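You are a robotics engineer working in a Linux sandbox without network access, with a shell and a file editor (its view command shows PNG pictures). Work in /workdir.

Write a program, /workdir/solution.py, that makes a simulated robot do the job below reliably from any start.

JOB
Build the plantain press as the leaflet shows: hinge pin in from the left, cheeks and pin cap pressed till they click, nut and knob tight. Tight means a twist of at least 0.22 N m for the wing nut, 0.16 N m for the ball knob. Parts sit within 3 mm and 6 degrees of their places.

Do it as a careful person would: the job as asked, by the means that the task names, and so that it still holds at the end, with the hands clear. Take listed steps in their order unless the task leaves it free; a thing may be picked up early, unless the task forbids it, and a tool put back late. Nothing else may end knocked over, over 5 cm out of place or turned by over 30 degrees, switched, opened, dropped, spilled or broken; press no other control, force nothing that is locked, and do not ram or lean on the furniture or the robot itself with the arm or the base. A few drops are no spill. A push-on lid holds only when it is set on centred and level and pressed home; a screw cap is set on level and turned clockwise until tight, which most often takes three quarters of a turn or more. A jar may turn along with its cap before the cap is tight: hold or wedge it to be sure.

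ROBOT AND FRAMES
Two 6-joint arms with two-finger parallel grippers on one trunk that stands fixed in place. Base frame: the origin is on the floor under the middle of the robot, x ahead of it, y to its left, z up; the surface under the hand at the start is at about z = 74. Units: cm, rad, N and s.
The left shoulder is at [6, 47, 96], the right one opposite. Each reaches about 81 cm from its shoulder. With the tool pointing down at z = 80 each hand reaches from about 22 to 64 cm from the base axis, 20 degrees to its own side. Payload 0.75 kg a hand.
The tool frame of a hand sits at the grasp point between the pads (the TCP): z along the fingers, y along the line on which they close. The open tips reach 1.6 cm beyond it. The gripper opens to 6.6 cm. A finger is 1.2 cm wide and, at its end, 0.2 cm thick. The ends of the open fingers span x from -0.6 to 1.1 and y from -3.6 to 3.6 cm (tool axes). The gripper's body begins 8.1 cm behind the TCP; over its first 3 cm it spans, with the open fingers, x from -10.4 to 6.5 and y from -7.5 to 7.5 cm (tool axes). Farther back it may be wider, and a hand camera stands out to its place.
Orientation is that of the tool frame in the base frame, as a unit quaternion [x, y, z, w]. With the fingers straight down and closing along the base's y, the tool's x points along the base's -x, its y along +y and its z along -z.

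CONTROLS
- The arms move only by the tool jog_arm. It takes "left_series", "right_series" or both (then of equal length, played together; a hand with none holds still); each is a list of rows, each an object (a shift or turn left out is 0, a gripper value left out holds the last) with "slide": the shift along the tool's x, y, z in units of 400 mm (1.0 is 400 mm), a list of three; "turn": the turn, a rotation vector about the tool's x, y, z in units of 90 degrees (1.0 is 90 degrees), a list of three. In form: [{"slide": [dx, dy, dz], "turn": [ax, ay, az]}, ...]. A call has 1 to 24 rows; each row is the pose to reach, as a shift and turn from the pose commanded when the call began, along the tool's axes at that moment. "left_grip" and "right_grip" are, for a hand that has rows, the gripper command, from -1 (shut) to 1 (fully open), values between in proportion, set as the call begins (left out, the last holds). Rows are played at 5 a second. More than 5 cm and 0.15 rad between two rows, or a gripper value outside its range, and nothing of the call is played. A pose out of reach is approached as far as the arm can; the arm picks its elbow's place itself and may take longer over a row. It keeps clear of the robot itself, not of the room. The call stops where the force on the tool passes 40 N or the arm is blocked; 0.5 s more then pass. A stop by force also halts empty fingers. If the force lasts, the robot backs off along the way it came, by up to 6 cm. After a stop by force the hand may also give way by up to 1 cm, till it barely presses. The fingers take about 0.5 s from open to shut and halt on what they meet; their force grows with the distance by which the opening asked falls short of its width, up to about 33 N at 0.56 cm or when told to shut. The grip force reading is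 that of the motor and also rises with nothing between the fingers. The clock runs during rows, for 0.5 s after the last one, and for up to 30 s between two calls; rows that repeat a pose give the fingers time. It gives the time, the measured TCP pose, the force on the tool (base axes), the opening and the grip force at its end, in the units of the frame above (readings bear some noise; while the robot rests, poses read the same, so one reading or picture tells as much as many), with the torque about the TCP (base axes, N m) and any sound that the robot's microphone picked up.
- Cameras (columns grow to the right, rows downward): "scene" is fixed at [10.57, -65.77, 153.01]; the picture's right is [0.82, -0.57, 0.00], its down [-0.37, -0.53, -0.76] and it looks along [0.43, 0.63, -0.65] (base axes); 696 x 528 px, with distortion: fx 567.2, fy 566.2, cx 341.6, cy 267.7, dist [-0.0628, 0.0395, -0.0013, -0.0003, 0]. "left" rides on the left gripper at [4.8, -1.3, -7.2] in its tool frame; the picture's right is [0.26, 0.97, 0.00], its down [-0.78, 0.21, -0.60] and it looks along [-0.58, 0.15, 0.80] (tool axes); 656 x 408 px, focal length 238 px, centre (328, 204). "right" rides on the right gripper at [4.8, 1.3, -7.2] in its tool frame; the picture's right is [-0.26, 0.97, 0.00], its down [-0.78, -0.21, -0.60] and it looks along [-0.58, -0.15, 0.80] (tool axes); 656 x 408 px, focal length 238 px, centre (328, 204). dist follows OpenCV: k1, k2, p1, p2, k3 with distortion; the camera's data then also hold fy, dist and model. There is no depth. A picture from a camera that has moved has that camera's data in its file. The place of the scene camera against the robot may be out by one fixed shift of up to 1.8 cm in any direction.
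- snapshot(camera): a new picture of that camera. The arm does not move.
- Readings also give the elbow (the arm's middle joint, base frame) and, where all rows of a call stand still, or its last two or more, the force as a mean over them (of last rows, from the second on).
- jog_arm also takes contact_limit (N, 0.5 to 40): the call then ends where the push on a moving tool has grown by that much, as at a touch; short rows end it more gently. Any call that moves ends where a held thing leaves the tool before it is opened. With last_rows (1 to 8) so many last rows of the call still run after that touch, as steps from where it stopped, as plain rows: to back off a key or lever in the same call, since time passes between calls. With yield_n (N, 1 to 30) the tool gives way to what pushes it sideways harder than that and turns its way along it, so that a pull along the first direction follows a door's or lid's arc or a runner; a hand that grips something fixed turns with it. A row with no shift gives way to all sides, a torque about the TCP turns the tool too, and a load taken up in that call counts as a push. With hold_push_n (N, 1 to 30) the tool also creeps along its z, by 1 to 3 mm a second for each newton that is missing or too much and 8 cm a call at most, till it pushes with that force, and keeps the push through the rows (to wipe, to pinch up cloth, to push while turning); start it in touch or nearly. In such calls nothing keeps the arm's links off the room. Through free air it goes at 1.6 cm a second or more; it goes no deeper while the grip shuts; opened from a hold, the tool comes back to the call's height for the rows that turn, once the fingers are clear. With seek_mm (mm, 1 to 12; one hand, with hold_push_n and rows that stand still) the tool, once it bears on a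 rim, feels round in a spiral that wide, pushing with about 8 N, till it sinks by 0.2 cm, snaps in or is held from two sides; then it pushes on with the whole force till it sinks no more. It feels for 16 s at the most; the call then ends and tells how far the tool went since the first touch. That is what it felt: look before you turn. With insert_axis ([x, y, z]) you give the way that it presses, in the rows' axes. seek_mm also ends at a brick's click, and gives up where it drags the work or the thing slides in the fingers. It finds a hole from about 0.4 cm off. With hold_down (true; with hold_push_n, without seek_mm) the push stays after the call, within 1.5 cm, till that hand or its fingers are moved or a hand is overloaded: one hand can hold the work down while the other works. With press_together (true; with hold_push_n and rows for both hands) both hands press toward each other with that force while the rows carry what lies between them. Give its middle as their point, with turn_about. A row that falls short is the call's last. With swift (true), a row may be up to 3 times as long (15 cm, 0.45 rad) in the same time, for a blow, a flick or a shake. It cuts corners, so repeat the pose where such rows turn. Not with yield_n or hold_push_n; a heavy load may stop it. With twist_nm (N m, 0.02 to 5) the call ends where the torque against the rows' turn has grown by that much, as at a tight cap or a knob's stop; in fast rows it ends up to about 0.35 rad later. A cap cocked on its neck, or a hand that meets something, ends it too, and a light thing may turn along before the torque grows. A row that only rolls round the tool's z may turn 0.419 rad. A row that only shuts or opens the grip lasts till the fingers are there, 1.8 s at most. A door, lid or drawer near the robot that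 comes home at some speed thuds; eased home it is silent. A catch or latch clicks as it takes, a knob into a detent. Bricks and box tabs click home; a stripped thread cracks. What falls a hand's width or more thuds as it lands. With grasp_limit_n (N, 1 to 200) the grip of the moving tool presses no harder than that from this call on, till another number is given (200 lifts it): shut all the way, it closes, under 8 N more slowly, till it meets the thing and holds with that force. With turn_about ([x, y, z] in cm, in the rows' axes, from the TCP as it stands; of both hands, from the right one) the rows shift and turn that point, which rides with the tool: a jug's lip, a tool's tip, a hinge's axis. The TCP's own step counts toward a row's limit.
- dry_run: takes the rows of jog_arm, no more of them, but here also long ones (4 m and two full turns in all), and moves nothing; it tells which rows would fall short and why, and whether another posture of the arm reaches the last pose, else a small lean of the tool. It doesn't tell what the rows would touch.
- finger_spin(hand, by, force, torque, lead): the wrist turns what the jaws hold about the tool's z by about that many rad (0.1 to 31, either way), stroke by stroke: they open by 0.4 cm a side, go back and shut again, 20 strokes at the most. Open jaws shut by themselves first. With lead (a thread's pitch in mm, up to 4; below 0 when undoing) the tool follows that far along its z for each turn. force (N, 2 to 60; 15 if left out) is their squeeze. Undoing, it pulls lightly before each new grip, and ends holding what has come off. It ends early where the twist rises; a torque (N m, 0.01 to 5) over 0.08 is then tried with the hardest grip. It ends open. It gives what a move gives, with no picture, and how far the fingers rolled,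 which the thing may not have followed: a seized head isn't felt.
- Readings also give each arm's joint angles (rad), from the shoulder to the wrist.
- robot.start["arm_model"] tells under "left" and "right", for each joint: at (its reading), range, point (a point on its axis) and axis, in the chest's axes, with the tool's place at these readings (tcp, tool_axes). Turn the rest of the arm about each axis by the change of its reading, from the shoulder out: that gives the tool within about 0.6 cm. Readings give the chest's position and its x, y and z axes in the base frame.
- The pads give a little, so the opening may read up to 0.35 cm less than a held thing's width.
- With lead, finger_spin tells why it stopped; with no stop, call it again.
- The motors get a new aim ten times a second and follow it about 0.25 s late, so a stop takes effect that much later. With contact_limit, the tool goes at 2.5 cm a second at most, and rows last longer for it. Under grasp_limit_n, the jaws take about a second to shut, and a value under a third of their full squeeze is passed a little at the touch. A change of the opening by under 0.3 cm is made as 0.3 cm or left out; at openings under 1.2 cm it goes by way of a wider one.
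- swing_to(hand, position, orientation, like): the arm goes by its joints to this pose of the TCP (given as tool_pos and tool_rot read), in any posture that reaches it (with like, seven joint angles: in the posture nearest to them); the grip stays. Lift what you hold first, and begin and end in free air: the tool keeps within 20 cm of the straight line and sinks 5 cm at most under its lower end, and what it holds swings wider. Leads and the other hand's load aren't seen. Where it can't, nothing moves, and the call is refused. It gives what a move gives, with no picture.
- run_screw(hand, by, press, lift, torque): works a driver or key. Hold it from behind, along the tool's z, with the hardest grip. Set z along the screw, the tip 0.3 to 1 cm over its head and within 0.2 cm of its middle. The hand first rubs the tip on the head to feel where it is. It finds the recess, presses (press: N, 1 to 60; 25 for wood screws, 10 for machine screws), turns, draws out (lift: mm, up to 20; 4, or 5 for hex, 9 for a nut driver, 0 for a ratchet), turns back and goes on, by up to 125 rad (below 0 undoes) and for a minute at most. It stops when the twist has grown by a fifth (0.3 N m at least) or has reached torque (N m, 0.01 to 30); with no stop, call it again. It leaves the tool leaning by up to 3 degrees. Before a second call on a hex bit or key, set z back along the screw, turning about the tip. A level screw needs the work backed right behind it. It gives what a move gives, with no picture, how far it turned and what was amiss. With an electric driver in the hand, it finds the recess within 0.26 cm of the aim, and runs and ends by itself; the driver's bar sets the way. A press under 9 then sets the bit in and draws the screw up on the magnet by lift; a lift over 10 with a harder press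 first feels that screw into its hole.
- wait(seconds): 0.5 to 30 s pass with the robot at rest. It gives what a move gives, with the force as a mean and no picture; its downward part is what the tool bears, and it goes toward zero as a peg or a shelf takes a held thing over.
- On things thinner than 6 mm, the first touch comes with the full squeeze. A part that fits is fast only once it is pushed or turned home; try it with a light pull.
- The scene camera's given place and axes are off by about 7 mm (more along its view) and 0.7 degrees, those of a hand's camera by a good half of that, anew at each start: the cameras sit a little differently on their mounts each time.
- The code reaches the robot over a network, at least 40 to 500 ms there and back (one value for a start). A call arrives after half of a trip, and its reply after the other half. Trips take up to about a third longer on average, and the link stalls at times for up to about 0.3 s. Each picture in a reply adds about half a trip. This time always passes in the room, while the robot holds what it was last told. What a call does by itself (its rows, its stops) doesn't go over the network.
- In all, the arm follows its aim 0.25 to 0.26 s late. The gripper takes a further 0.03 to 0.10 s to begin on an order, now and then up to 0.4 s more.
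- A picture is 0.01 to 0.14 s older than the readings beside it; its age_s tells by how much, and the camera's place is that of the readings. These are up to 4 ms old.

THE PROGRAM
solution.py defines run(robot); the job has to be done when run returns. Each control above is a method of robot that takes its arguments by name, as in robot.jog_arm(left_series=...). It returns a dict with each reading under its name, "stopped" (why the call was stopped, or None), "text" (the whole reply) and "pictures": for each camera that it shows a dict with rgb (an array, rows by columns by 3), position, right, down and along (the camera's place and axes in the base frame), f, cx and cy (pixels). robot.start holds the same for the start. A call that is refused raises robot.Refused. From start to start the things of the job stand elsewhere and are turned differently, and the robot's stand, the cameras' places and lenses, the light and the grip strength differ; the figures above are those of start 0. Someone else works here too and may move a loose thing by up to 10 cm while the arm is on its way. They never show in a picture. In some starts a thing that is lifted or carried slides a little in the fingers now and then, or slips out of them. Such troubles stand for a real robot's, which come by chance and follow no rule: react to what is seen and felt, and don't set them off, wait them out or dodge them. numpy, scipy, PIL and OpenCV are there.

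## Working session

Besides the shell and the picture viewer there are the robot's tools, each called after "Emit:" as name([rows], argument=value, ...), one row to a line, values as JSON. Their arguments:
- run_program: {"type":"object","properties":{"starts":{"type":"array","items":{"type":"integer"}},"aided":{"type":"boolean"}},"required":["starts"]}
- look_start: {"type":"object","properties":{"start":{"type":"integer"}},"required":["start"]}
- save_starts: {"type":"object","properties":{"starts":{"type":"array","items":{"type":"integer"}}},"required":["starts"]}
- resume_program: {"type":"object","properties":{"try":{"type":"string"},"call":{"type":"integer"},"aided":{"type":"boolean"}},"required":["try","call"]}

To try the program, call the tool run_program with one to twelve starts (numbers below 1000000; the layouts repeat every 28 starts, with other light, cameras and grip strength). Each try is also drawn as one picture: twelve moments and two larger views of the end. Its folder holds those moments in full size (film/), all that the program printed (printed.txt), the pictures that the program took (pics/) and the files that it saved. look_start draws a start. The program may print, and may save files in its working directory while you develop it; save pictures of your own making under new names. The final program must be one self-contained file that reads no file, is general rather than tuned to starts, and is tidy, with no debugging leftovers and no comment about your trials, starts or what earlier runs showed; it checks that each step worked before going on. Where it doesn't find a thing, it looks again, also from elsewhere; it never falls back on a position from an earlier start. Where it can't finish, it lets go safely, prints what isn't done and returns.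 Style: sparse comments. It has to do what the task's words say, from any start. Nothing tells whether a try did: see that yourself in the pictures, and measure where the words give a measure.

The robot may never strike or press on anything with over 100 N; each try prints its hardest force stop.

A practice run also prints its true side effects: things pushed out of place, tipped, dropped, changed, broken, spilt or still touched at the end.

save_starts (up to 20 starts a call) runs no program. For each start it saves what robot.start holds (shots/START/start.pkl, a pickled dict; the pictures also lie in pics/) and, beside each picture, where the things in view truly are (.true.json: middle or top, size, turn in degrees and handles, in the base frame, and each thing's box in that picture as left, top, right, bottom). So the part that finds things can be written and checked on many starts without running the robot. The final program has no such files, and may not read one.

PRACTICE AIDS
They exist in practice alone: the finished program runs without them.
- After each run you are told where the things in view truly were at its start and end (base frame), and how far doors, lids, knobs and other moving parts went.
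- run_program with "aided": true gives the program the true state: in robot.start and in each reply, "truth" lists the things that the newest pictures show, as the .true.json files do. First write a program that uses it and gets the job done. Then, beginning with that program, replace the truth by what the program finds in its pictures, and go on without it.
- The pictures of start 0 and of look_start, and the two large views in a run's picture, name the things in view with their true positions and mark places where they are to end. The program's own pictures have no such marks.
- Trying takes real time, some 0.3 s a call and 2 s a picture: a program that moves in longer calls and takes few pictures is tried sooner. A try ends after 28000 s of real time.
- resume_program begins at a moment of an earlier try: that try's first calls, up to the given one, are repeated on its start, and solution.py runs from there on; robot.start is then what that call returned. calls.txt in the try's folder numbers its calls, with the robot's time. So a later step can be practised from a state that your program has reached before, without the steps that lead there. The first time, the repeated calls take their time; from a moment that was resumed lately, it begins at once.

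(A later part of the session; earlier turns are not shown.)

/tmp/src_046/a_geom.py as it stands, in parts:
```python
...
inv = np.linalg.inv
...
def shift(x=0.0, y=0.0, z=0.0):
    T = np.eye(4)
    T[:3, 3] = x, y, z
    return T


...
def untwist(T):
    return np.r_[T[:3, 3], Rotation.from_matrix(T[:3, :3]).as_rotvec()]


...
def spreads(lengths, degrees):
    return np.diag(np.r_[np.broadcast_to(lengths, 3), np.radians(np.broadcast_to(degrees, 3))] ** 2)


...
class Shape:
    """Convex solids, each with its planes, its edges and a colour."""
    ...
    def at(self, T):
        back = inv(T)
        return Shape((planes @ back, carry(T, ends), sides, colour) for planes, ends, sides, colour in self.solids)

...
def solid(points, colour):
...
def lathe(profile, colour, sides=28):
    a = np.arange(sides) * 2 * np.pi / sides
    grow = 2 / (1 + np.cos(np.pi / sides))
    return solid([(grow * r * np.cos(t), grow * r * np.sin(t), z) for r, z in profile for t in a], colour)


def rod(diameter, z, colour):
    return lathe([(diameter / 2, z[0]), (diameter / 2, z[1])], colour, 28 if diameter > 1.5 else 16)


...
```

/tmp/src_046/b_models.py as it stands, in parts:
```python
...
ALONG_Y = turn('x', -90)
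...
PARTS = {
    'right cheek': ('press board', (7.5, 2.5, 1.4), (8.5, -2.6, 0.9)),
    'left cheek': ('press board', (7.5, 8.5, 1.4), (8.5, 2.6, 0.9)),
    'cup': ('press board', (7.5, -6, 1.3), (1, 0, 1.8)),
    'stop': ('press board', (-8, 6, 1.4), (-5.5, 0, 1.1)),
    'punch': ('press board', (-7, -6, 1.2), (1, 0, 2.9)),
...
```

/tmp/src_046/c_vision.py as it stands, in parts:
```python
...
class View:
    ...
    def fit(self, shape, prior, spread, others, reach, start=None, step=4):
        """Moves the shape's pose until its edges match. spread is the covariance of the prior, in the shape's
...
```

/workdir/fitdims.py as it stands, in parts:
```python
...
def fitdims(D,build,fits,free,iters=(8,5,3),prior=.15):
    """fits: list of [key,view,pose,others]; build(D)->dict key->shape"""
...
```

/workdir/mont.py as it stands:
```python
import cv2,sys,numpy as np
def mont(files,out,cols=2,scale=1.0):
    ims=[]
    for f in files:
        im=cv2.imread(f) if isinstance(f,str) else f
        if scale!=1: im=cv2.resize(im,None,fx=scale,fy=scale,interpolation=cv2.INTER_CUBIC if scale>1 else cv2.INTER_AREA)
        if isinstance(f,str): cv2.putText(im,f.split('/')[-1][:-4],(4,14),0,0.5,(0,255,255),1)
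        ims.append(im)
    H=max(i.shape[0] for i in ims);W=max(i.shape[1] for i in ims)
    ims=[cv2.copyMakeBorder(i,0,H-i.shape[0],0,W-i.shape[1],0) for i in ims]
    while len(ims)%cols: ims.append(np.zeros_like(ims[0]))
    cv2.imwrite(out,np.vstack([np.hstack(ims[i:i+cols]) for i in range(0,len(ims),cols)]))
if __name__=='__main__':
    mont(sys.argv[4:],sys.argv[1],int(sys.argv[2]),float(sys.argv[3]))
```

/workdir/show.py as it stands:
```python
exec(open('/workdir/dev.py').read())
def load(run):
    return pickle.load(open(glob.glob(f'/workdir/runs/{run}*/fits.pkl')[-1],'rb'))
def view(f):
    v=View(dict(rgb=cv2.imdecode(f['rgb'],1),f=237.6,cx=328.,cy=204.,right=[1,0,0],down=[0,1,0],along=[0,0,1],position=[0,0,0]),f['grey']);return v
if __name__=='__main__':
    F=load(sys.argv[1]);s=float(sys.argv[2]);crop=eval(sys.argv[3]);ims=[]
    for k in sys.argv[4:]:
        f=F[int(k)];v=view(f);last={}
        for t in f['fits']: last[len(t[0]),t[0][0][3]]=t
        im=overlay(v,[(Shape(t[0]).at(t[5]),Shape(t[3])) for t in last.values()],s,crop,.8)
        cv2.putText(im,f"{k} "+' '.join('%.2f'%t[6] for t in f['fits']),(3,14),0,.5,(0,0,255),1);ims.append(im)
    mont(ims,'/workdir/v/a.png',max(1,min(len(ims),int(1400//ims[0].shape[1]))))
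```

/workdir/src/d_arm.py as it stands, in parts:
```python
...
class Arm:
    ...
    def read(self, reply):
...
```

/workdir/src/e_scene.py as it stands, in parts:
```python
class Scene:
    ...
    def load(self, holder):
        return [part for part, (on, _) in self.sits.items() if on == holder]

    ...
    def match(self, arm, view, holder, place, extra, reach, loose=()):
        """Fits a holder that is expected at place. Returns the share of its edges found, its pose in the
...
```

View /workdir/v/a.png

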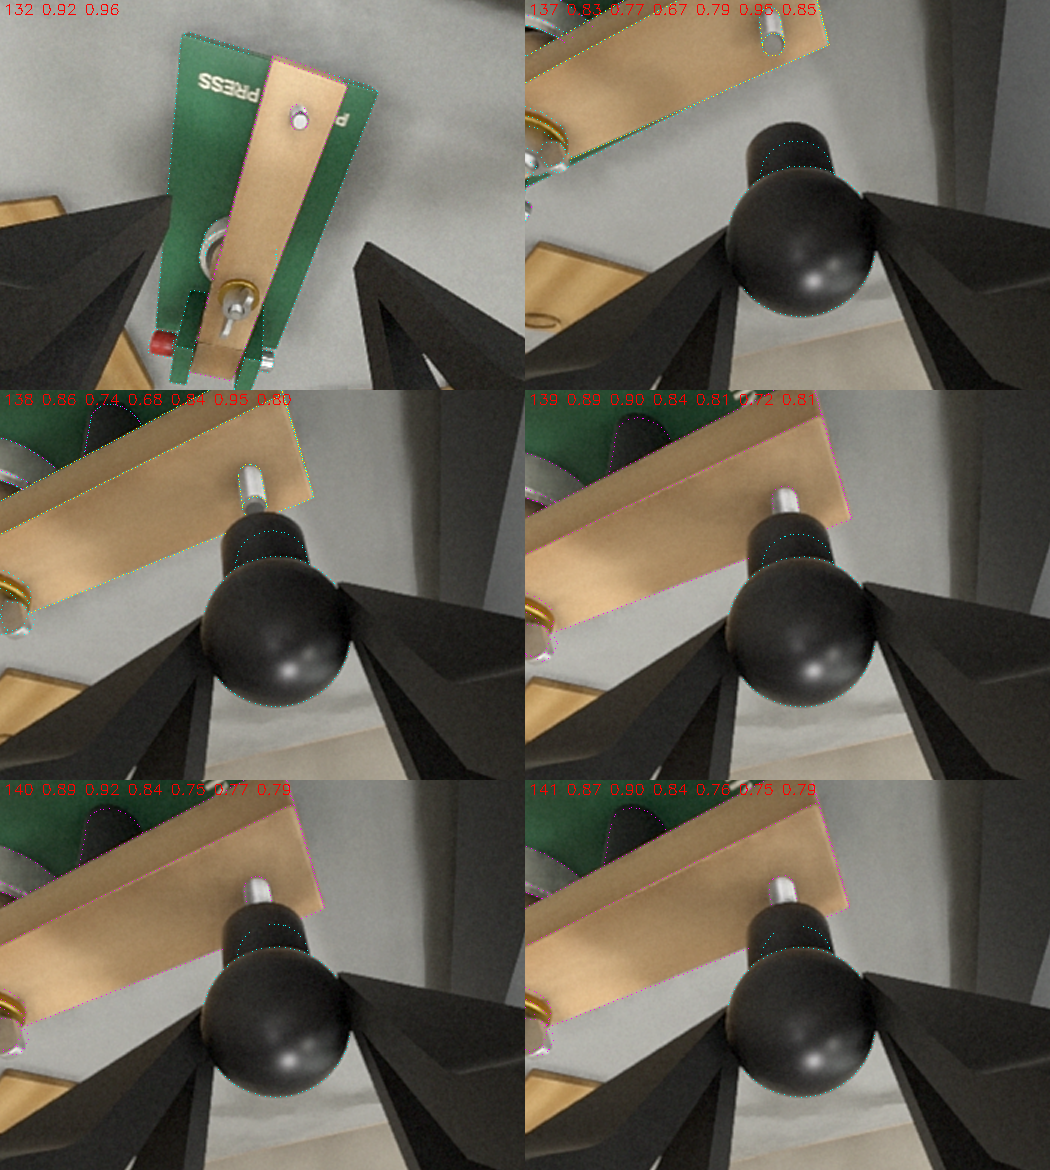

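```bash
cd /workdir; python3 - <<'P'
import json,glob
f=sorted(glob.glob('shots/0/pics/*scene*.true.json'))[0]
for t in json.load(open(f)): print({k:v for k,v in t.items() if k in('name','size','middle')})
P
cat fd2.py; cat dev.py; cat sup.py
```

```text
exec(open('/workdir/show.py').read().split("if __name__")[0]);exec(open('fitdims.py').read())
def bevel(x,y,z,c,col,k=1.4):
    return solid([(a*(x/2-i),b*(y/2-i),h) for a in (-1,1) for b in (-1,1) for i,h in ((0,z[0]),(0,z[1]-c),(k*c,z[1]))],col)
def build(D):
    g=type('D',(),D)
    base=(bevel(g.L,g.W,(g.z0,2.4),g.c,'green')+rod(g.rec,(2.4,2.41),'slot').at(shift(1.0))+rod(1.28,(2.4,2.41),'slot').at(shift(-5.5))
      +box(3.05,1.07,(2.4,2.41),'slot').at(shift(g.cx,g.cy))+box(3.05,1.07,(2.4,2.41),'slot').at(shift(g.cx,-g.cy)))
    cheek=box(g.cw,g.ct,(2.4,g.ch),'green')+rod(g.hd,(-g.ct/2-.01,g.ct/2+.01),'slot').at(shift(z=g.hz)@ALONG_Y)
    ch=base+cheek.at(shift(g.cx,g.cy))+cheek.at(shift(g.cx,-g.cy))
    cup=(rod(g.cupD,(2.4,g.cupH),'white')+rod(g.cupd,(g.cupH,g.cupH+.01),'hollow')).at(shift(1+g.cupx,g.cupy))
    stop=lathe(((g.sR,2.4),(g.sR,g.sH-.15),(g.sR-.14,g.sH)),'black').at(shift(-5.5))
    punch=(rod(g.pD,(g.p1,g.p2),'beech')+rod(3.4,(3,g.p1),'beech')+box(1.2,1.2,(g.p2,g.p3),'steel')+rod(g.sD,(g.p3,g.p4),'steel')).at(shift(1+g.px,g.py))
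    lever=(box((g.l0,g.l1),g.lw,(g.lz0,g.lz1),'beech')+box(1.33,1.33,(g.lz1,g.lz1+.01),'bore')+rod(.74,(g.lz1,g.lz2),'steel').at(shift(g.kx))).at(shift(1+g.lx,g.ly))
    return {5:base,11:ch,14:ch+cup,16:ch+cup+stop,20:ch+cup+stop+punch,24:ch+cup+stop+punch+lever,26:ch+cup+stop+punch+lever+SHAPES['pin'].at(shift(g.cx,3.32,g.hz))}
D=dict(L=24,W=12,z0=0,c=.12,rec=4.6,cx=8.5,cy=2.62,cw=4.4,ct=1.4,ch=8.95,hd=.92,hz=7.05,cupD=5.8,cupH=4.42,cupd=4.9,cupx=0,cupy=0,sR=1.09,sH=5.85,pD=4.42,p1=4.4,p2=5.95,p3=7.7,p4=10.2,sD=.78,px=0,py=0,
 l0=-13.58,l1=9.27,lw=3.59,lz0=5.95,lz1=8.15,lz2=9.75,kx=-11.8,lx=0,ly=0)
fits=[]
for run,st in (('030',2),('031',1),('032',2),('033',8),('034',1)):
    for i,f in enumerate(load(run)):
        t=[t for t in f['fits'] if t[0][0][3]=='green' and len(t[0])>=5]
        if not t or i%st: continue
        t=t[-1];n=len(t[0])
        if n in (8,) or (n==11 and f['held']!='cup') or (run=='031' and n==24 and i<len(load(run))-2 and False): continue
        if n==24 and abs(Shape(t[0][20:21]).corners()[:,2].min()-6)>.5: continue
        if run=='034' and 18<=i<=20: continue
        fits.append([n,view(f),t[5],Shape(t[3]),run,i])
import collections;print(collections.Counter(f[0] for f in fits))
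fitdims(D,build,fits,[k for k in D if k not in ('lx',)],iters=(5,4,3,3))
import glob,pickle,json,os,sys
for f in sorted(glob.glob('/workdir/src/[a-y]_*.py')): exec(compile(open(f).read(),f,'exec'))
from mont import mont
np.set_printoptions(precision=2,suppress=True,linewidth=170)
def overlay(v,items,s=2,crop=None,gamma=1.0):
    im=(255*(v.rgb[...,::-1]/255.)**gamma).astype(np.uint8)
    im=cv2.resize(im,None,fx=s,fy=s,interpolation=cv2.INTER_CUBIC)
    for k,(shape,others) in enumerate(items):
        P,n,c=v.edges(shape,others,5/s)
        for u in v.pixels(P): cv2.circle(im,(int((u[0]+.5)*s),int((u[1]+.5)*s)),1 if s>3 else 0,[(255,255,0),(255,0,255),(0,255,255)][k%3],-1)
    if crop is not None: im=im[max(0,int(crop[1]*s)):int(crop[3]*s),max(0,int(crop[0]*s)):int(crop[2]*s)]
    return im
def tool_pose(r,h):
    T=shift(*r[h+'_tool_pos']);T[:3,:3]=Rotation.from_quat(r[h+'_tool_rot']).as_matrix();return T
def true_pose(t): return shift(t['centre'][0],t['centre'][1],74)@turn('z',t['yaw']+90)
# sup.py run scale crop idx... : green = supported edge, red = missed, blue = same colour both sides
exec(open('/workdir/show.py').read().split("if __name__")[0])
F=load(sys.argv[1]);s=float(sys.argv[2]);crop=eval(sys.argv[3]);ims=[]
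for k in sys.argv[4:]:
    f=F[int(k)];v=view(f);last={}
    for t in f['fits']:
        key=len(t[0]),t[0][0][3]
        if key not in last or t[6]>last[key][6]: last[key]=t
    im=overlay(v,[],s,None,.8)
    for t in last.values():
        P,n,c=v.edges(Shape(t[0]).at(t[5]),Shape(t[3]),3);uv=v.pixels(P)
        if not len(P):continue
        place,score=v.profile(uv,n,c,4);tot=(score*np.exp(-.5*(place/.7)**2)).sum(1)
        for u,a,b in zip(uv,tot,c[0]==c[1]): cv2.circle(im,(int((u[0]+.5)*s),int((u[1]+.5)*s)),1,(255,100,0) if b else (0,255,0) if a>.1 else (0,0,255),-1)
    if crop: im=im[int(crop[1]*s):int(crop[3]*s),int(crop[0]*s):int(crop[2]*s)].copy()
    cv2.putText(im,f"{k} "+' '.join('%.2f'%t[6] for t in last.values()),(3,14),0,.5,(0,0,255),1);ims.append(im)
mont(ims,'/workdir/v/a.png',max(1,min(len(ims),int(1400//ims[0].shape[1]))))Traceback (most recent call last):
  File "<stdin>", line 3, in <module>
AttributeError: 'str' object has no attribute 'items'
```

```bash
cd /workdir; cat fitdims.py; python3 - <<'P'
import json,glob
f=sorted(glob.glob('shots/0/pics/*scene*.true.json'))[0]
d=json.load(open(f))
for t in (d['things'] if 'things' in d else list(d.values())[-1]): print({k:v for k,v in t.items() if k not in('box','handles')})
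P
python3 show.py 048_start3 4 "(230,60,420,250)" 134 135 136 139
```

```text
from scipy.spatial import cKDTree
def fitdims(D,build,fits,free,iters=(8,5,3),prior=.15):
    """fits: list of [key,view,pose,others]; build(D)->dict key->shape"""
    for reach in iters:
        M=build(D);Mp={k:build({**D,k:D[k]+.02}) for k in free}
        n=len(free);H=np.zeros((n,n));g=np.zeros(n);rs=[]
        for f in fits:
            key,v,P,F=f[:4]
            P,sc,cov=v.fit(M[key],P,spreads(.5,2),F,4);f[2]=P
            pts,nor,col=v.edges(M[key].at(P),F,3);uv=v.pixels(pts)
            if len(pts)<10: continue
            place,score=v.profile(uv,nor,col,reach+2)
            w=score*np.exp(-.5*(place/(reach/2.5))**2);k=w.argmax(1);j=np.arange(len(k));r=place[j,k];w=w[j,k];w=w/(w+.1)
            pull=v.f/pts[:,2:]*np.c_[nor,-(nor*pts[:,:2]).sum(1)/pts[:,2]]@P[:3,:3]
            Jp=np.c_[pull,np.cross(carry(inv(P),pts),pull)];loc=carry(inv(P),pts)
            J=np.zeros((len(pts),n))
            if 'near' not in locals() or True:
                E0=np.concatenate([s[1] for s in M[key].solids]);d=E0[:,1]-E0[:,0]
                t=np.clip(((loc[:,None]-E0[:,0])*d).sum(-1)/(d*d).sum(1),0,1)
                e=norm(loc[:,None]-E0[:,0]-t[...,None]*d,axis=-1).argmin(1);t=t[j,e][:,None]
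            for i,name in enumerate(free):
                mv=[]
                for s0,s1 in zip(M[key].solids,Mp[name][key].solids):
                    a=s0[1].reshape(-1,3);b=s1[1].reshape(-1,3)
                    if a.shape==b.shape and abs(a-b).max()<1e-9: mv.append(np.zeros_like(s0[1]));continue
                    ub=np.unique(b.round(6),axis=0)
                    if np.ptp(a,axis=0).min()<.05: dd=(b.mean(0)-a.mean(0))
                    else: dd=0
                    mv.append((ub[cKDTree(ub).query(a+dd)[1]]-a).reshape(-1,2,3))
                mv=np.concatenate(mv)[e]/.02
                J[:,i]=((mv[:,0]*(1-t)+mv[:,1]*t)*pull).sum(1)
            A=Jp.T@(Jp*w[:,None])+np.eye(6)*1e-3;B=Jp.T@(J*w[:,None])
            H+=J.T@(J*w[:,None])-B.T@np.linalg.solve(A,B);g+=J.T@(w*r)-B.T@np.linalg.solve(A,Jp.T@(w*r));rs.append(r[w>.5])
        H=H/4+np.eye(n)/prior**2;d=np.linalg.solve(H,g/4)
        for k,x in zip(free,d): D[k]=float(D[k]+x)
        print('median',np.median(abs(np.concatenate(rs))))
    print(', '.join(f'{k}={D[k]:.2f}({100*s:.0f})' for k,s in zip(free,np.sqrt(np.diag(inv(H))))))
    return D
{'name': 'press base', 'centre': [58.1, 11.1, 75.2], 'size': [12.0, 24.0, 2.4], 'yaw': -87.0, 'tilt': 0, 'foot_top_z': [74.0, 76.4]}
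{'name': 'lever stop', 'centre': [44.3, 41.8, 77.7], 'size': [2.2, 2.2, 4.7], 'yaw': -89.0, 'tilt': 0, 'foot_top_z': [75.4, 80.1]}
{'name': 'cup mould', 'centre': [60.1, 30.2, 76.6], 'size': [5.8, 5.8, 2.6], 'yaw': -89.0, 'tilt': 0, 'foot_top_z': [75.3, 77.9]}
{'name': 'punch', 'centre': [45.6, 29.9, 78.8], 'size': [4.4, 4.4, 7.3], 'yaw': -89.0, 'tilt': 0, 'foot_top_z': [75.2, 82.5]}
{'name': 'press lever', 'centre': [48.5, -17.2, 78.1], 'size': [3.6, 22.9, 3.8], 'yaw': -92.0, 'tilt': 0, 'foot_top_z': [76.2, 80.0]}
{'name': 'hinge pin', 'centre': [51.8, 38.9, 76.8], 'size': [1.8, 1.8, 9.2], 'yaw': 1.0, 'tilt': 90, 'foot_top_z': [75.8, 77.8]}
{'name': 'thick washer', 'centre': [41.1, -8.4, 76.3], 'size': [2.8, 2.7, 0.5], 'yaw': -92.0, 'tilt': 0, 'foot_top_z': [76.1, 76.6]}
{'name': 'hinge cheek', 'centre': [59.8, 44.7, 79.4], 'size': [1.4, 4.4, 8.0], 'yaw': -89.0, 'tilt': 0, 'foot_top_z': [75.3, 83.4]}
{'name': 'hinge cheek', 'centre': [59.9, 38.7, 79.4], 'size': [1.4, 4.4, 8.0], 'yaw': -89.0, 'tilt': 0, 'foot_top_z': [75.3, 83.4]}
{'name': 'pin cap', 'centre': [41.3, -1.9, 76.2], 'size': [2.0, 2.0, 1.8], 'yaw': -2.0, 'tilt': 90, 'foot_top_z': [75.2, 77.2]}
{'name': 'wing nut', 'centre': [49.3, -3.7, 76.3], 'size': [4.1, 1.8, 2.1], 'yaw': -92.0, 'tilt': 0, 'foot_top_z': [75.2, 77.3]}
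{'name': 'ball knob', 'centre': [56.7, -5.4, 77.7], 'size': [3.7, 3.7, 5.0], 'yaw': -92.0, 'tilt': 0, 'foot_top_z': [75.2, 80.2]}
{'name': 'press board', 'centre': [52.5, 36.0, 75.4], 'size': [24.0, 25.0, 2.9], 'yaw': -89.0, 'tilt': 0, 'foot_top_z': [74.0, 76.9]}
{'name': 'lever board', 'centre': [49.1, -9.7, 75.4], 'size': [24.0, 25.0, 2.9], 'yaw': -92.0, 'tilt': 0, 'foot_top_z': [74.0, 76.9]}
```

View /workdir/v/a.png

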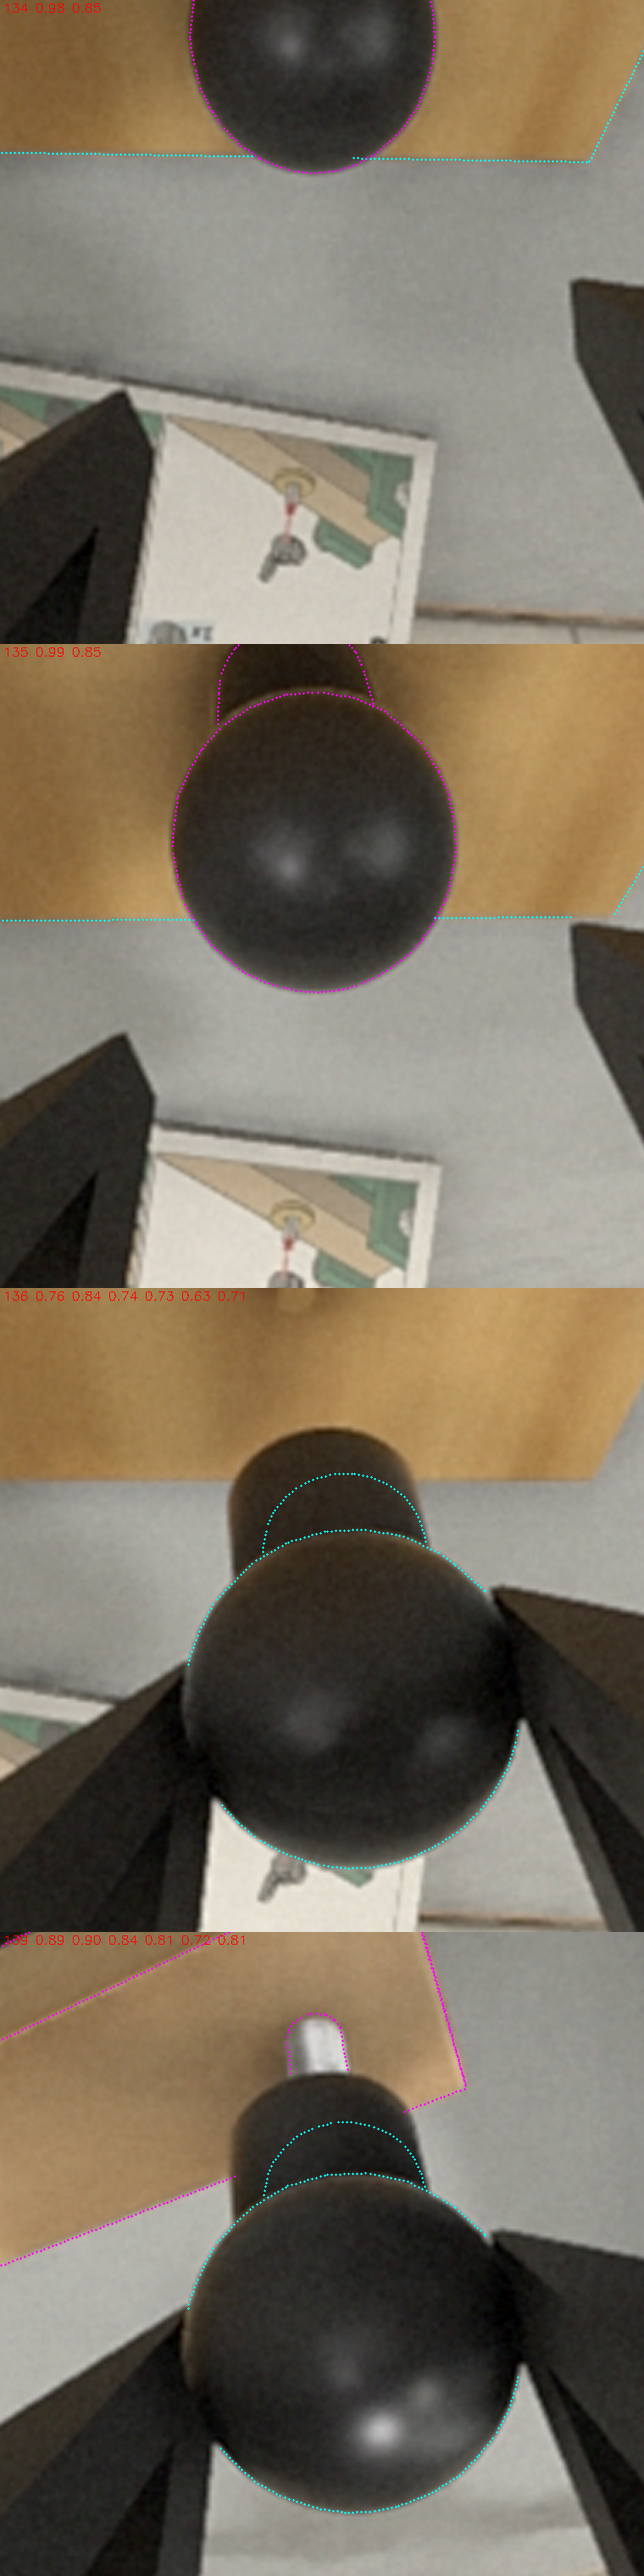

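```bash
cd /workdir; cat > st.py <<'E'
import re,sys,glob,numpy as np,collections
np.set_printoptions(precision=2,suppress=True,linewidth=170)
def vec(s): return np.array(s.split(),float)
out=collections.defaultdict(list)
for f in sorted(sum((glob.glob(f'/workdir/runs/{r}*/notes.txt') for r in sys.argv[1:]),[])):
    part=None;rows={}
    for l in open(f):
        t=l.split('] ',1)[1].strip()
        m=re.match(r'grip (\D+) (\d+)',t)
        if m: part=m[1];cur=dict(run=f.split('/')[-2],tilt=m[2],find=[],hold=[],probe=0,stir=0,down=None,w=None,after=None);out[part].append(cur);continue
        if not part: continue
        V=re.findall(r'\[([^\]]*)\]',t)
        if t.startswith('find '+part):
            sh=float(t[len('find '+part):].split()[0])
            if cur['w'] is None: cur['find']=(sh,vec(V[0]))
            elif cur['after'] is None: cur['after']=(sh,vec(V[0]))
        elif t.startswith('width'): cur['w']=t.split()[1]
        elif t.startswith('hold'): cur['hold'].append((float(t.split()[1]),vec(V[0])))
        elif t.startswith('probe'): cur['probe']+=1
        elif t.startswith('stir'): cur['stir']+=1
        elif t.startswith('down'): cur['down']=vec(V[0])
for p,rs in out.items():
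    print(p)
    for c in rs:
        h=c['hold']
        print(' ',c['run'][4:],'t'+c['tilt'],'w',c['w'],'F%.2f'%c['find'][0] if c['find'] else '',c['find'][1][:3] if c['find'] else '','H%.2f'%min(x[0] for x in h) if h else '',h[min(3,len(h)-1)][1][[0,2,4]] if h else '',f"p{c['probe']} s{c['stir']}",'A%.2f'%c['after'][0] if c['after'] else '',c['after'][1][:3] if c['after'] else '')
E
python3 st.py 048
```

```text
right cheek
  start1 t16 w 1.37 F0.91 [-0.01 -0.   -0.02] H0.86 [0.11 0.02 0.81] p1 s1 A0.87 [-0.02 -0.02  0.19]
  start2 t16 w 1.37 F0.96 [ 0.01  0.04 -0.04] H0.84 [ 0.01 -0.03  0.33] p1 s0 A0.78 [-0.01 -0.04  0.19]
  start3 t40 w 1.36 F0.85 [ 0.01 -0.02  0.  ] H0.79 [0.02 0.26 1.11] p1 s1 A0.87 [0.02 0.15 0.18]
  start4 t8 w 1.39 F0.98 [ 0.    0.03 -0.02] H0.70 [-0.01 -0.01  0.73] p1 s1 A0.88 [-0.07 -0.02  0.14]
left cheek
  start1 t4 w 1.37 F0.97 [-0.04  0.06 -0.01] H0.92 [0.1  0.12 0.66] p1 s0 A0.92 [-0.02 -0.    0.12]
  start2 t16 w 1.37 F0.91 [-0.02  0.09 -0.05] H0.84 [0.1  0.1  0.76] p1 s1 A0.83 [-0.24  0.    0.21]
  start3 t32 w 1.36 F0.91 [-0.02 -0.01 -0.04] H0.75 [-0.05 -0.03 -1.66] p1 s0 A0.84 [-0.02 -0.02  0.16]
  start4 t12 w 1.37 F0.98 [-0.07  0.09 -0.02] H0.94 [-0.06  0.01 -0.22] p1 s0 A0.94 [-0.09 -0.01  0.15]
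cup
  start1 t12 w 5.62 F0.95 [-0.05 -0.03  0.03] H0.69 [0.03 0.11 0.21] p1 s0 A0.92 [-0.05 -0.06 -0.03]
  start2 t12 w 5.71 F0.91 [-0.05 -0.03  0.04] H0.71 [ 0.11 -0.07  1.07] p1 s0 A0.87 [ 0.01 -0.02 -0.01]
  start3 t40 w 5.65 F0.83 [-0.19 -0.15  0.06] H0.55 [-0.15  0.45  0.03] p1 s1 A0.88 [ 0.07 -0.08 -0.01]
  start4 t8 w 5.68 F0.94 [ 0.05 -0.05  0.01] H0.72 [-0.01  0.04  0.13] p1 s0 A0.95 [ 0.02 -0.03 -0.06]
stop
  start1 t0 w 2.05 F1.00 [ 0. -0. -0.] H0.91 [ 0.06 -0.08  0.52] p1 s0 A1.00 [0.02 0.04 0.01]
  start2 t0 w 2.04 F1.00 [-0.01  0.01 -0.02] H0.92 [ 0.08 -0.01  1.33] p1 s0 A1.00 [-0.01 -0.02  0.02]
  start3 t0 w 2.06 F1.00 [-0.03 -0.01 -0.  ] H1.00 [-0.04  0.04  0.3 ] p1 s0 A1.00 [-0.06  0.02  0.08]
  start4 t0 w 2.05 F1.00 [-0.01  0.   -0.01] H0.94 [0.07 0.05 0.5 ] p1 s0 A1.00 [-0.05  0.02  0.  ]
punch
  start1 t0 w 1.12 F0.92 [-0.   -0.02  0.01] H0.86 [ 0.05 -0.01 -0.46] p1 s0 A0.90 [-0.01 -0.12  0.12]
  start2 t0 w 1.12 F0.86 [-0.01 -0.04  0.02] H0.86 [-0.02 -0.19 -0.61] p1 s0 A0.93 [ 0.16 -0.11  0.05]
  start3 t16 w 1.11 F0.90 [ 0.01 -0.02  0.02] H0.76 [ 0.05 -0.15 -2.31] p1 s0 A0.90 [ 0.2  -0.14  0.07]
  start4 t0 w 1.1 F0.81 [ 0.   -0.03  0.  ] H0.88 [-0.04 -0.1  -0.64] p1 s0 A0.90 [-0.04  0.05  0.04]
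lever
  start1 t20 w 3.56 F1.00 [-0.02 -0.03 -0.01] H0.97 [ 0.01 -0.22 -0.19] p0 s0 A1.00 [-11.31   4.77  -3.6 ]
  start1 t0 w 3.56 F1.00 [-11.34   4.74  -3.64] H0.93 [-0.04  0.05 -0.34] p3 s1 A0.97 [-0.05  0.08 -0.13]
  start2 t24 w 3.56 F1.00 [-0.   -0.    0.01] H0.92 [-0.1  -0.1  -0.11] p0 s0 A1.00 [-11.22   4.83  -3.61]
  start2 t0 w 3.56 F1.00 [-11.22   4.81  -3.65] H0.96 [ 0.04 -0.12 -0.03] p4 s1 A0.96 [ 0.09 -0.11 -0.07]
  start3 t20 w 3.57 F0.98 [ 0.   -0.02 -0.03] H0.97 [ 0.   -0.02 -2.98] p0 s0 A1.00 [-11.31   4.88  -3.55]
  start3 t0 w 3.57 F1.00 [-11.24   4.9   -3.62] H0.98 [ 0.06  0.03 -0.03] p3 s0 A0.96 [-0.05 -0.13 -0.06]
  start4 t28 w 3.55 F1.00 [-0.02 -0.03 -0.01] H0.89 [-0.1  -0.17 -0.7 ] p0 s0 A1.00 [-10.98   4.73  -3.45]
  start4 t0 w 3.55 F1.00 [-10.91   4.77  -3.59] H0.95 [0.05 0.02 0.05] p3 s0 A0.98 [ 0.01 -0.03 -0.11]
pin
  start1 t20 w 1.66 F0.74 [-0.06 -0.05 -0.01] H0.67 [-0.06  0.06  0.3 ] p3 s0 A0.97 [ 0.06  0.23 -0.15]
  start2 t20 w 1.65 F0.64 [-0.1  -0.05  0.  ] H0.55 [-0.07 -0.09 -0.06] p3 s0 A0.99 [0.05 0.33 0.11]
  start3 t20 w 1.66 F0.75 [-0.07 -0.05 -0.01] H0.74 [ 0.   -0.01  2.18] p3 s1 A0.97 [ 0.01  0.28 -0.05]
  start4 t20 w 1.65 F0.80 [-0.11 -0.03  0.  ] H0.50 [-0.1  -0.16 -0.09] p3 s0 A1.00 [ 0.02  0.27 -0.03]
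cap
  start1 t20 w 1.91 F0.99 [-0.03  0.01 -0.03] H0.69 [-0.04 -0.12 -0.49] p1 s0 A0.00 [ 0.11 -0.63 -0.09]
  start2 t20 w 1.9 F1.00 [-0.02  0.01 -0.02] H0.78 [ 0.01 -0.2   0.03] p1 s0 A0.98 [-0.05 -0.34  0.07]
  start3 t20 w 1.91 F0.99 [-0.04 -0.01 -0.03] H0.65 [-0.01 -0.18 -0.63] p1 s0 A0.71 [-0.07 -0.43  0.07]
  start4 t20 w 1.9 F0.99 [-0.03  0.07 -0.04] H0.67 [ 0.05 -0.02 -0.54] p1 s0 A0.00 [-0.06 -0.4  -0.04]
washer
  start2 t20 w 2.69 F0.96 [-0.03 -0.02  0.01] H0.93 [ 0.01 -0.02  0.61] p1 s0 A0.91 [ 0.03 -0.01  0.01]
  start3 t36 w 2.59 F0.94 [-0.11 -0.03 -0.  ] H0.69 [-0.08 -0.08 -0.16] p1 s0 A0.93 [-0.1  -0.18 -0.02]
nut
  start2 t40 w 1.68 F0.58 [ 0.09 -0.07 -0.02] H0.66 [-0.12  0.06  0.25] p1 s0 A0.71 [0.07 0.14 0.61]
  start3 t20 w 1.69 F0.68 [ 0.08 -0.07 -0.  ] H0.50 [ 0.06  0.05 -3.61] p1 s0 A0.65 [-0.08 -0.21  0.74]
knob
  start2 t44 w 3.53 F0.78 [-0.2  -0.23  0.1 ] H0.82 [ 0.07 -0.08 -1.12] p6 s6 A0.99 [-0.04  0.51  0.74]
  start3 t28 w 3.52 F0.85 [-0.1  -0.04  0.07] H0.84 [ 0.1  -0.07 -0.91] p8 s8  
```

```bash
cd /workdir; python3 - <<'P'
s=open('fitdims.py').read()
s=s.replace("P,sc,cov=v.fit(M[key],P,spreads(.5,2),F,4);f[2]=P","P0,S0=f[4:6];P,sc,cov=v.fit(M[key],P0,S0,F,5,P,2);f[2]=P;f[6:]=[sc];W0=4*inv(S0);r0=-W0@untwist(inv(P0)@P)")
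s=s.replace("+np.eye(6)*1e-3;","+W0;").replace("np.linalg.solve(A,Jp.T@(w*r))","np.linalg.solve(A,Jp.T@(w*r)+r0)")
s=s.replace("print('median',np.median(abs(np.concatenate(rs))))","print('median %.3f share %.2f'%(np.median(abs(np.concatenate(rs))),np.mean([f[6] for f in fits])),end='; ')")
open('fitdims2.py','w').write(s)
P
cat > fd3.py <<'E'
exec(open('/workdir/show.py').read().split("if __name__")[0]);exec(open('fitdims2.py').read())
def kind(sol):
    c,n=sol[0][3],len(sol)
    if c=='red': return 'cap'
    if c=='brass': return 'washer'
    if c=='white': return 'cup'
    if c=='steel': return 'pin' if n==2 else 'nut'
    if c=='black': return 'knob' if len(sol[0][0])>150 else 'stop'
    if c=='beech': return 'punch' if len(sol[0][0])>10 else 'lever'
    if c=='green' and n==3: return 'left cheek'
def gather(part,runs):
    fits=[]
    for run in runs:
        k=0
        for i,f in enumerate(load(run)):
            t=[t for t in f['fits'] if kind(t[0])==part]
            if not t: continue
            t=max(t,key=lambda t:t[6]);b=[b for b in f['fits'] if b[0][0][3]=='oak']
            if t[6]<.45: continue
            if f['held']==part:
                k+=1
                if k<=4: fits.append(['hand',view(f),t[5],Shape(t[3]),t[5],spreads(.3,2)])
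            elif b:
                P=b[0][5]@shift(*PARTS[part][1]);fits.append(['board',view(f),P,Shape(t[3]),P,spreads(.04,.3)])
            else: fits.append(['hand',view(f),t[5],Shape(t[3]),t[5],spreads(.15,1)])
    return fits
def model(part,g):
    if part=='knob':
        a=np.linspace(-1.45,1.45,17)
        return lathe(zip(g.R*np.cos(a),g.zc+g.R*np.sin(a)),'black',24)+lathe(((g.r0,g.z0),(g.r1,1.9)),'black')
    if part=='cap': return lathe(((g.r0,-g.L),(g.R,-g.L+g.c),(g.R,g.e)),'red').at(ALONG_Y)
    if part=='washer': return rod(g.D,(g.z0,g.h),'brass')+rod(g.d,(g.h,g.h+.01),'bore')
    if part=='pin': return (rod(g.d,(-g.L,0),'steel')+rod(g.D,(g.h0,g.h),'steel')).at(ALONG_Y)
    if part=='cup': return rod(g.D,(g.z0,g.h),'white')+rod(g.s,(0,g.z0),'white')+rod(g.d,(g.h,g.h+.01),'hollow')
    if part=='nut':
        o=((.8,g.a0),(g.y1,g.a1),(g.y2,g.a2),(g.y3,g.a3),(g.y4,g.a4),(g.y5,g.a5),(.8,g.a6))
        return lathe(((g.r0,0),(g.r1,g.h)),'steel')+rod(g.d,(g.h,g.h+.01),'bore')+sum((solid([(x,s*y,z) for y,z in o for x in (-g.t,g.t)],'steel') for s in (-1,1)),Shape())
DD=dict(knob=dict(R=1.86,zc=3.15,r0=1.12,r1=1.22,z0=0),cap=dict(r0=.82,L=1.8,R=.99,c=.25,e=0),washer=dict(D=2.7,z0=0,h=.5,d=.95),pin=dict(d=.74,L=7.9,D=1.75,h0=0,h=1.2),
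 cup=dict(D=5.82,z0=.6,h=2.57,s=4.5,d=4.92),nut=dict(r0=.86,r1=.86,h=1.25,d=.85,t=.18,a0=.5,y1=1.6,a1=.75,y2=2.05,a2=1.4,y3=1.95,a3=1.95,y4=1.6,a4=2.1,y5=1.2,a5=1.9,a6=1.2))
if __name__=='__main__':
  for part in sys.argv[1:]:
    fits=gather(part,['048_start1','048_start2','048_start3','048_start4','047','046','044','038','035'])
    def build(D):
        g=type('D',(),D);m=model(part,g);return dict(hand=m,board=m.at(shift(g.bx,g.by,g.bz)))
    D=dict(DD[part],bx=0,by=0,bz=0);print(part,len(fits),sum(f[0]=='board' for f in fits))
    fitdims(D,build,fits,[k for k in D if k not in ('bz',)],iters=(5,4,3,3,3))
E
time python3 fd3.py knob cap washer cup pin nut; python3 show.py 048_start3 5 "(260,100,400,220)" 121 122 123 125 126 130
```

```text
knob 32 8
median 0.292 share 0.90; median 0.209 share 0.96; median 0.199 share 0.96; median 0.196 share 0.96; median 0.201 share 0.96; R=1.86(1), zc=3.17(4), r0=1.20(1), r1=1.24(2), z0=0.09(5), bx=-0.02(3), by=-0.05(2)
cap 35 11
median 0.329 share 0.93; median 0.203 share 0.95; median 0.200 share 0.95; median 0.196 share 0.95; median 0.201 share 0.95; r0=0.78(4), L=1.85(6), R=0.98(1), c=0.20(3), e=-0.08(5), bx=-0.03(1), by=0.07(5)
washer 23 7
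median 0.323 share 0.89; median 0.247 share 0.90; median 0.227 share 0.89; median 0.225 share 0.90; median 0.225 share 0.89; D=2.71(1), z0=-0.01(4), h=0.49(3), d=1.02(1), bx=0.00(3), by=-0.00(2)
cup 28 8
median 0.407 share 0.81; median 0.374 share 0.83; median 0.344 share 0.83; median 0.327 share 0.84; median 0.321 share 0.83; D=5.82(2), z0=0.61(3), h=2.61(3), s=4.02(10), d=4.96(1), bx=-0.05(2), by=-0.03(2)
pin 42 11
median 0.479 share 0.86; median 0.283 share 0.86; median 0.219 share 0.87; median 0.177 share 0.87; median 0.181 share 0.87; d=0.81(1), L=7.72(6), D=1.78(1), h0=0.04(5), h=1.17(4), bx=-0.08(1), by=-0.02(5)
nut 34 8
median 0.533 share 0.74; median 0.497 share 0.76; median 0.452 share 0.77; median 0.451 share 0.77; median 0.442 share 0.77; r0=0.86(1), r1=0.86(1), h=1.18(2), d=0.90(1), t=0.18(0), a0=0.33(8), y1=1.55(4), a1=0.59(5), y2=1.95(4), a2=1.49(11), y3=1.98(1), a3=1.96(2), y4=1.59(6), a4=2.05(3), y5=1.17(8), a5=1.81(6), a6=1.40(4), bx=0.04(2), by=0.02(2)
real	0m46.812s
user	0m50.698s
sys	0m0.672s
```

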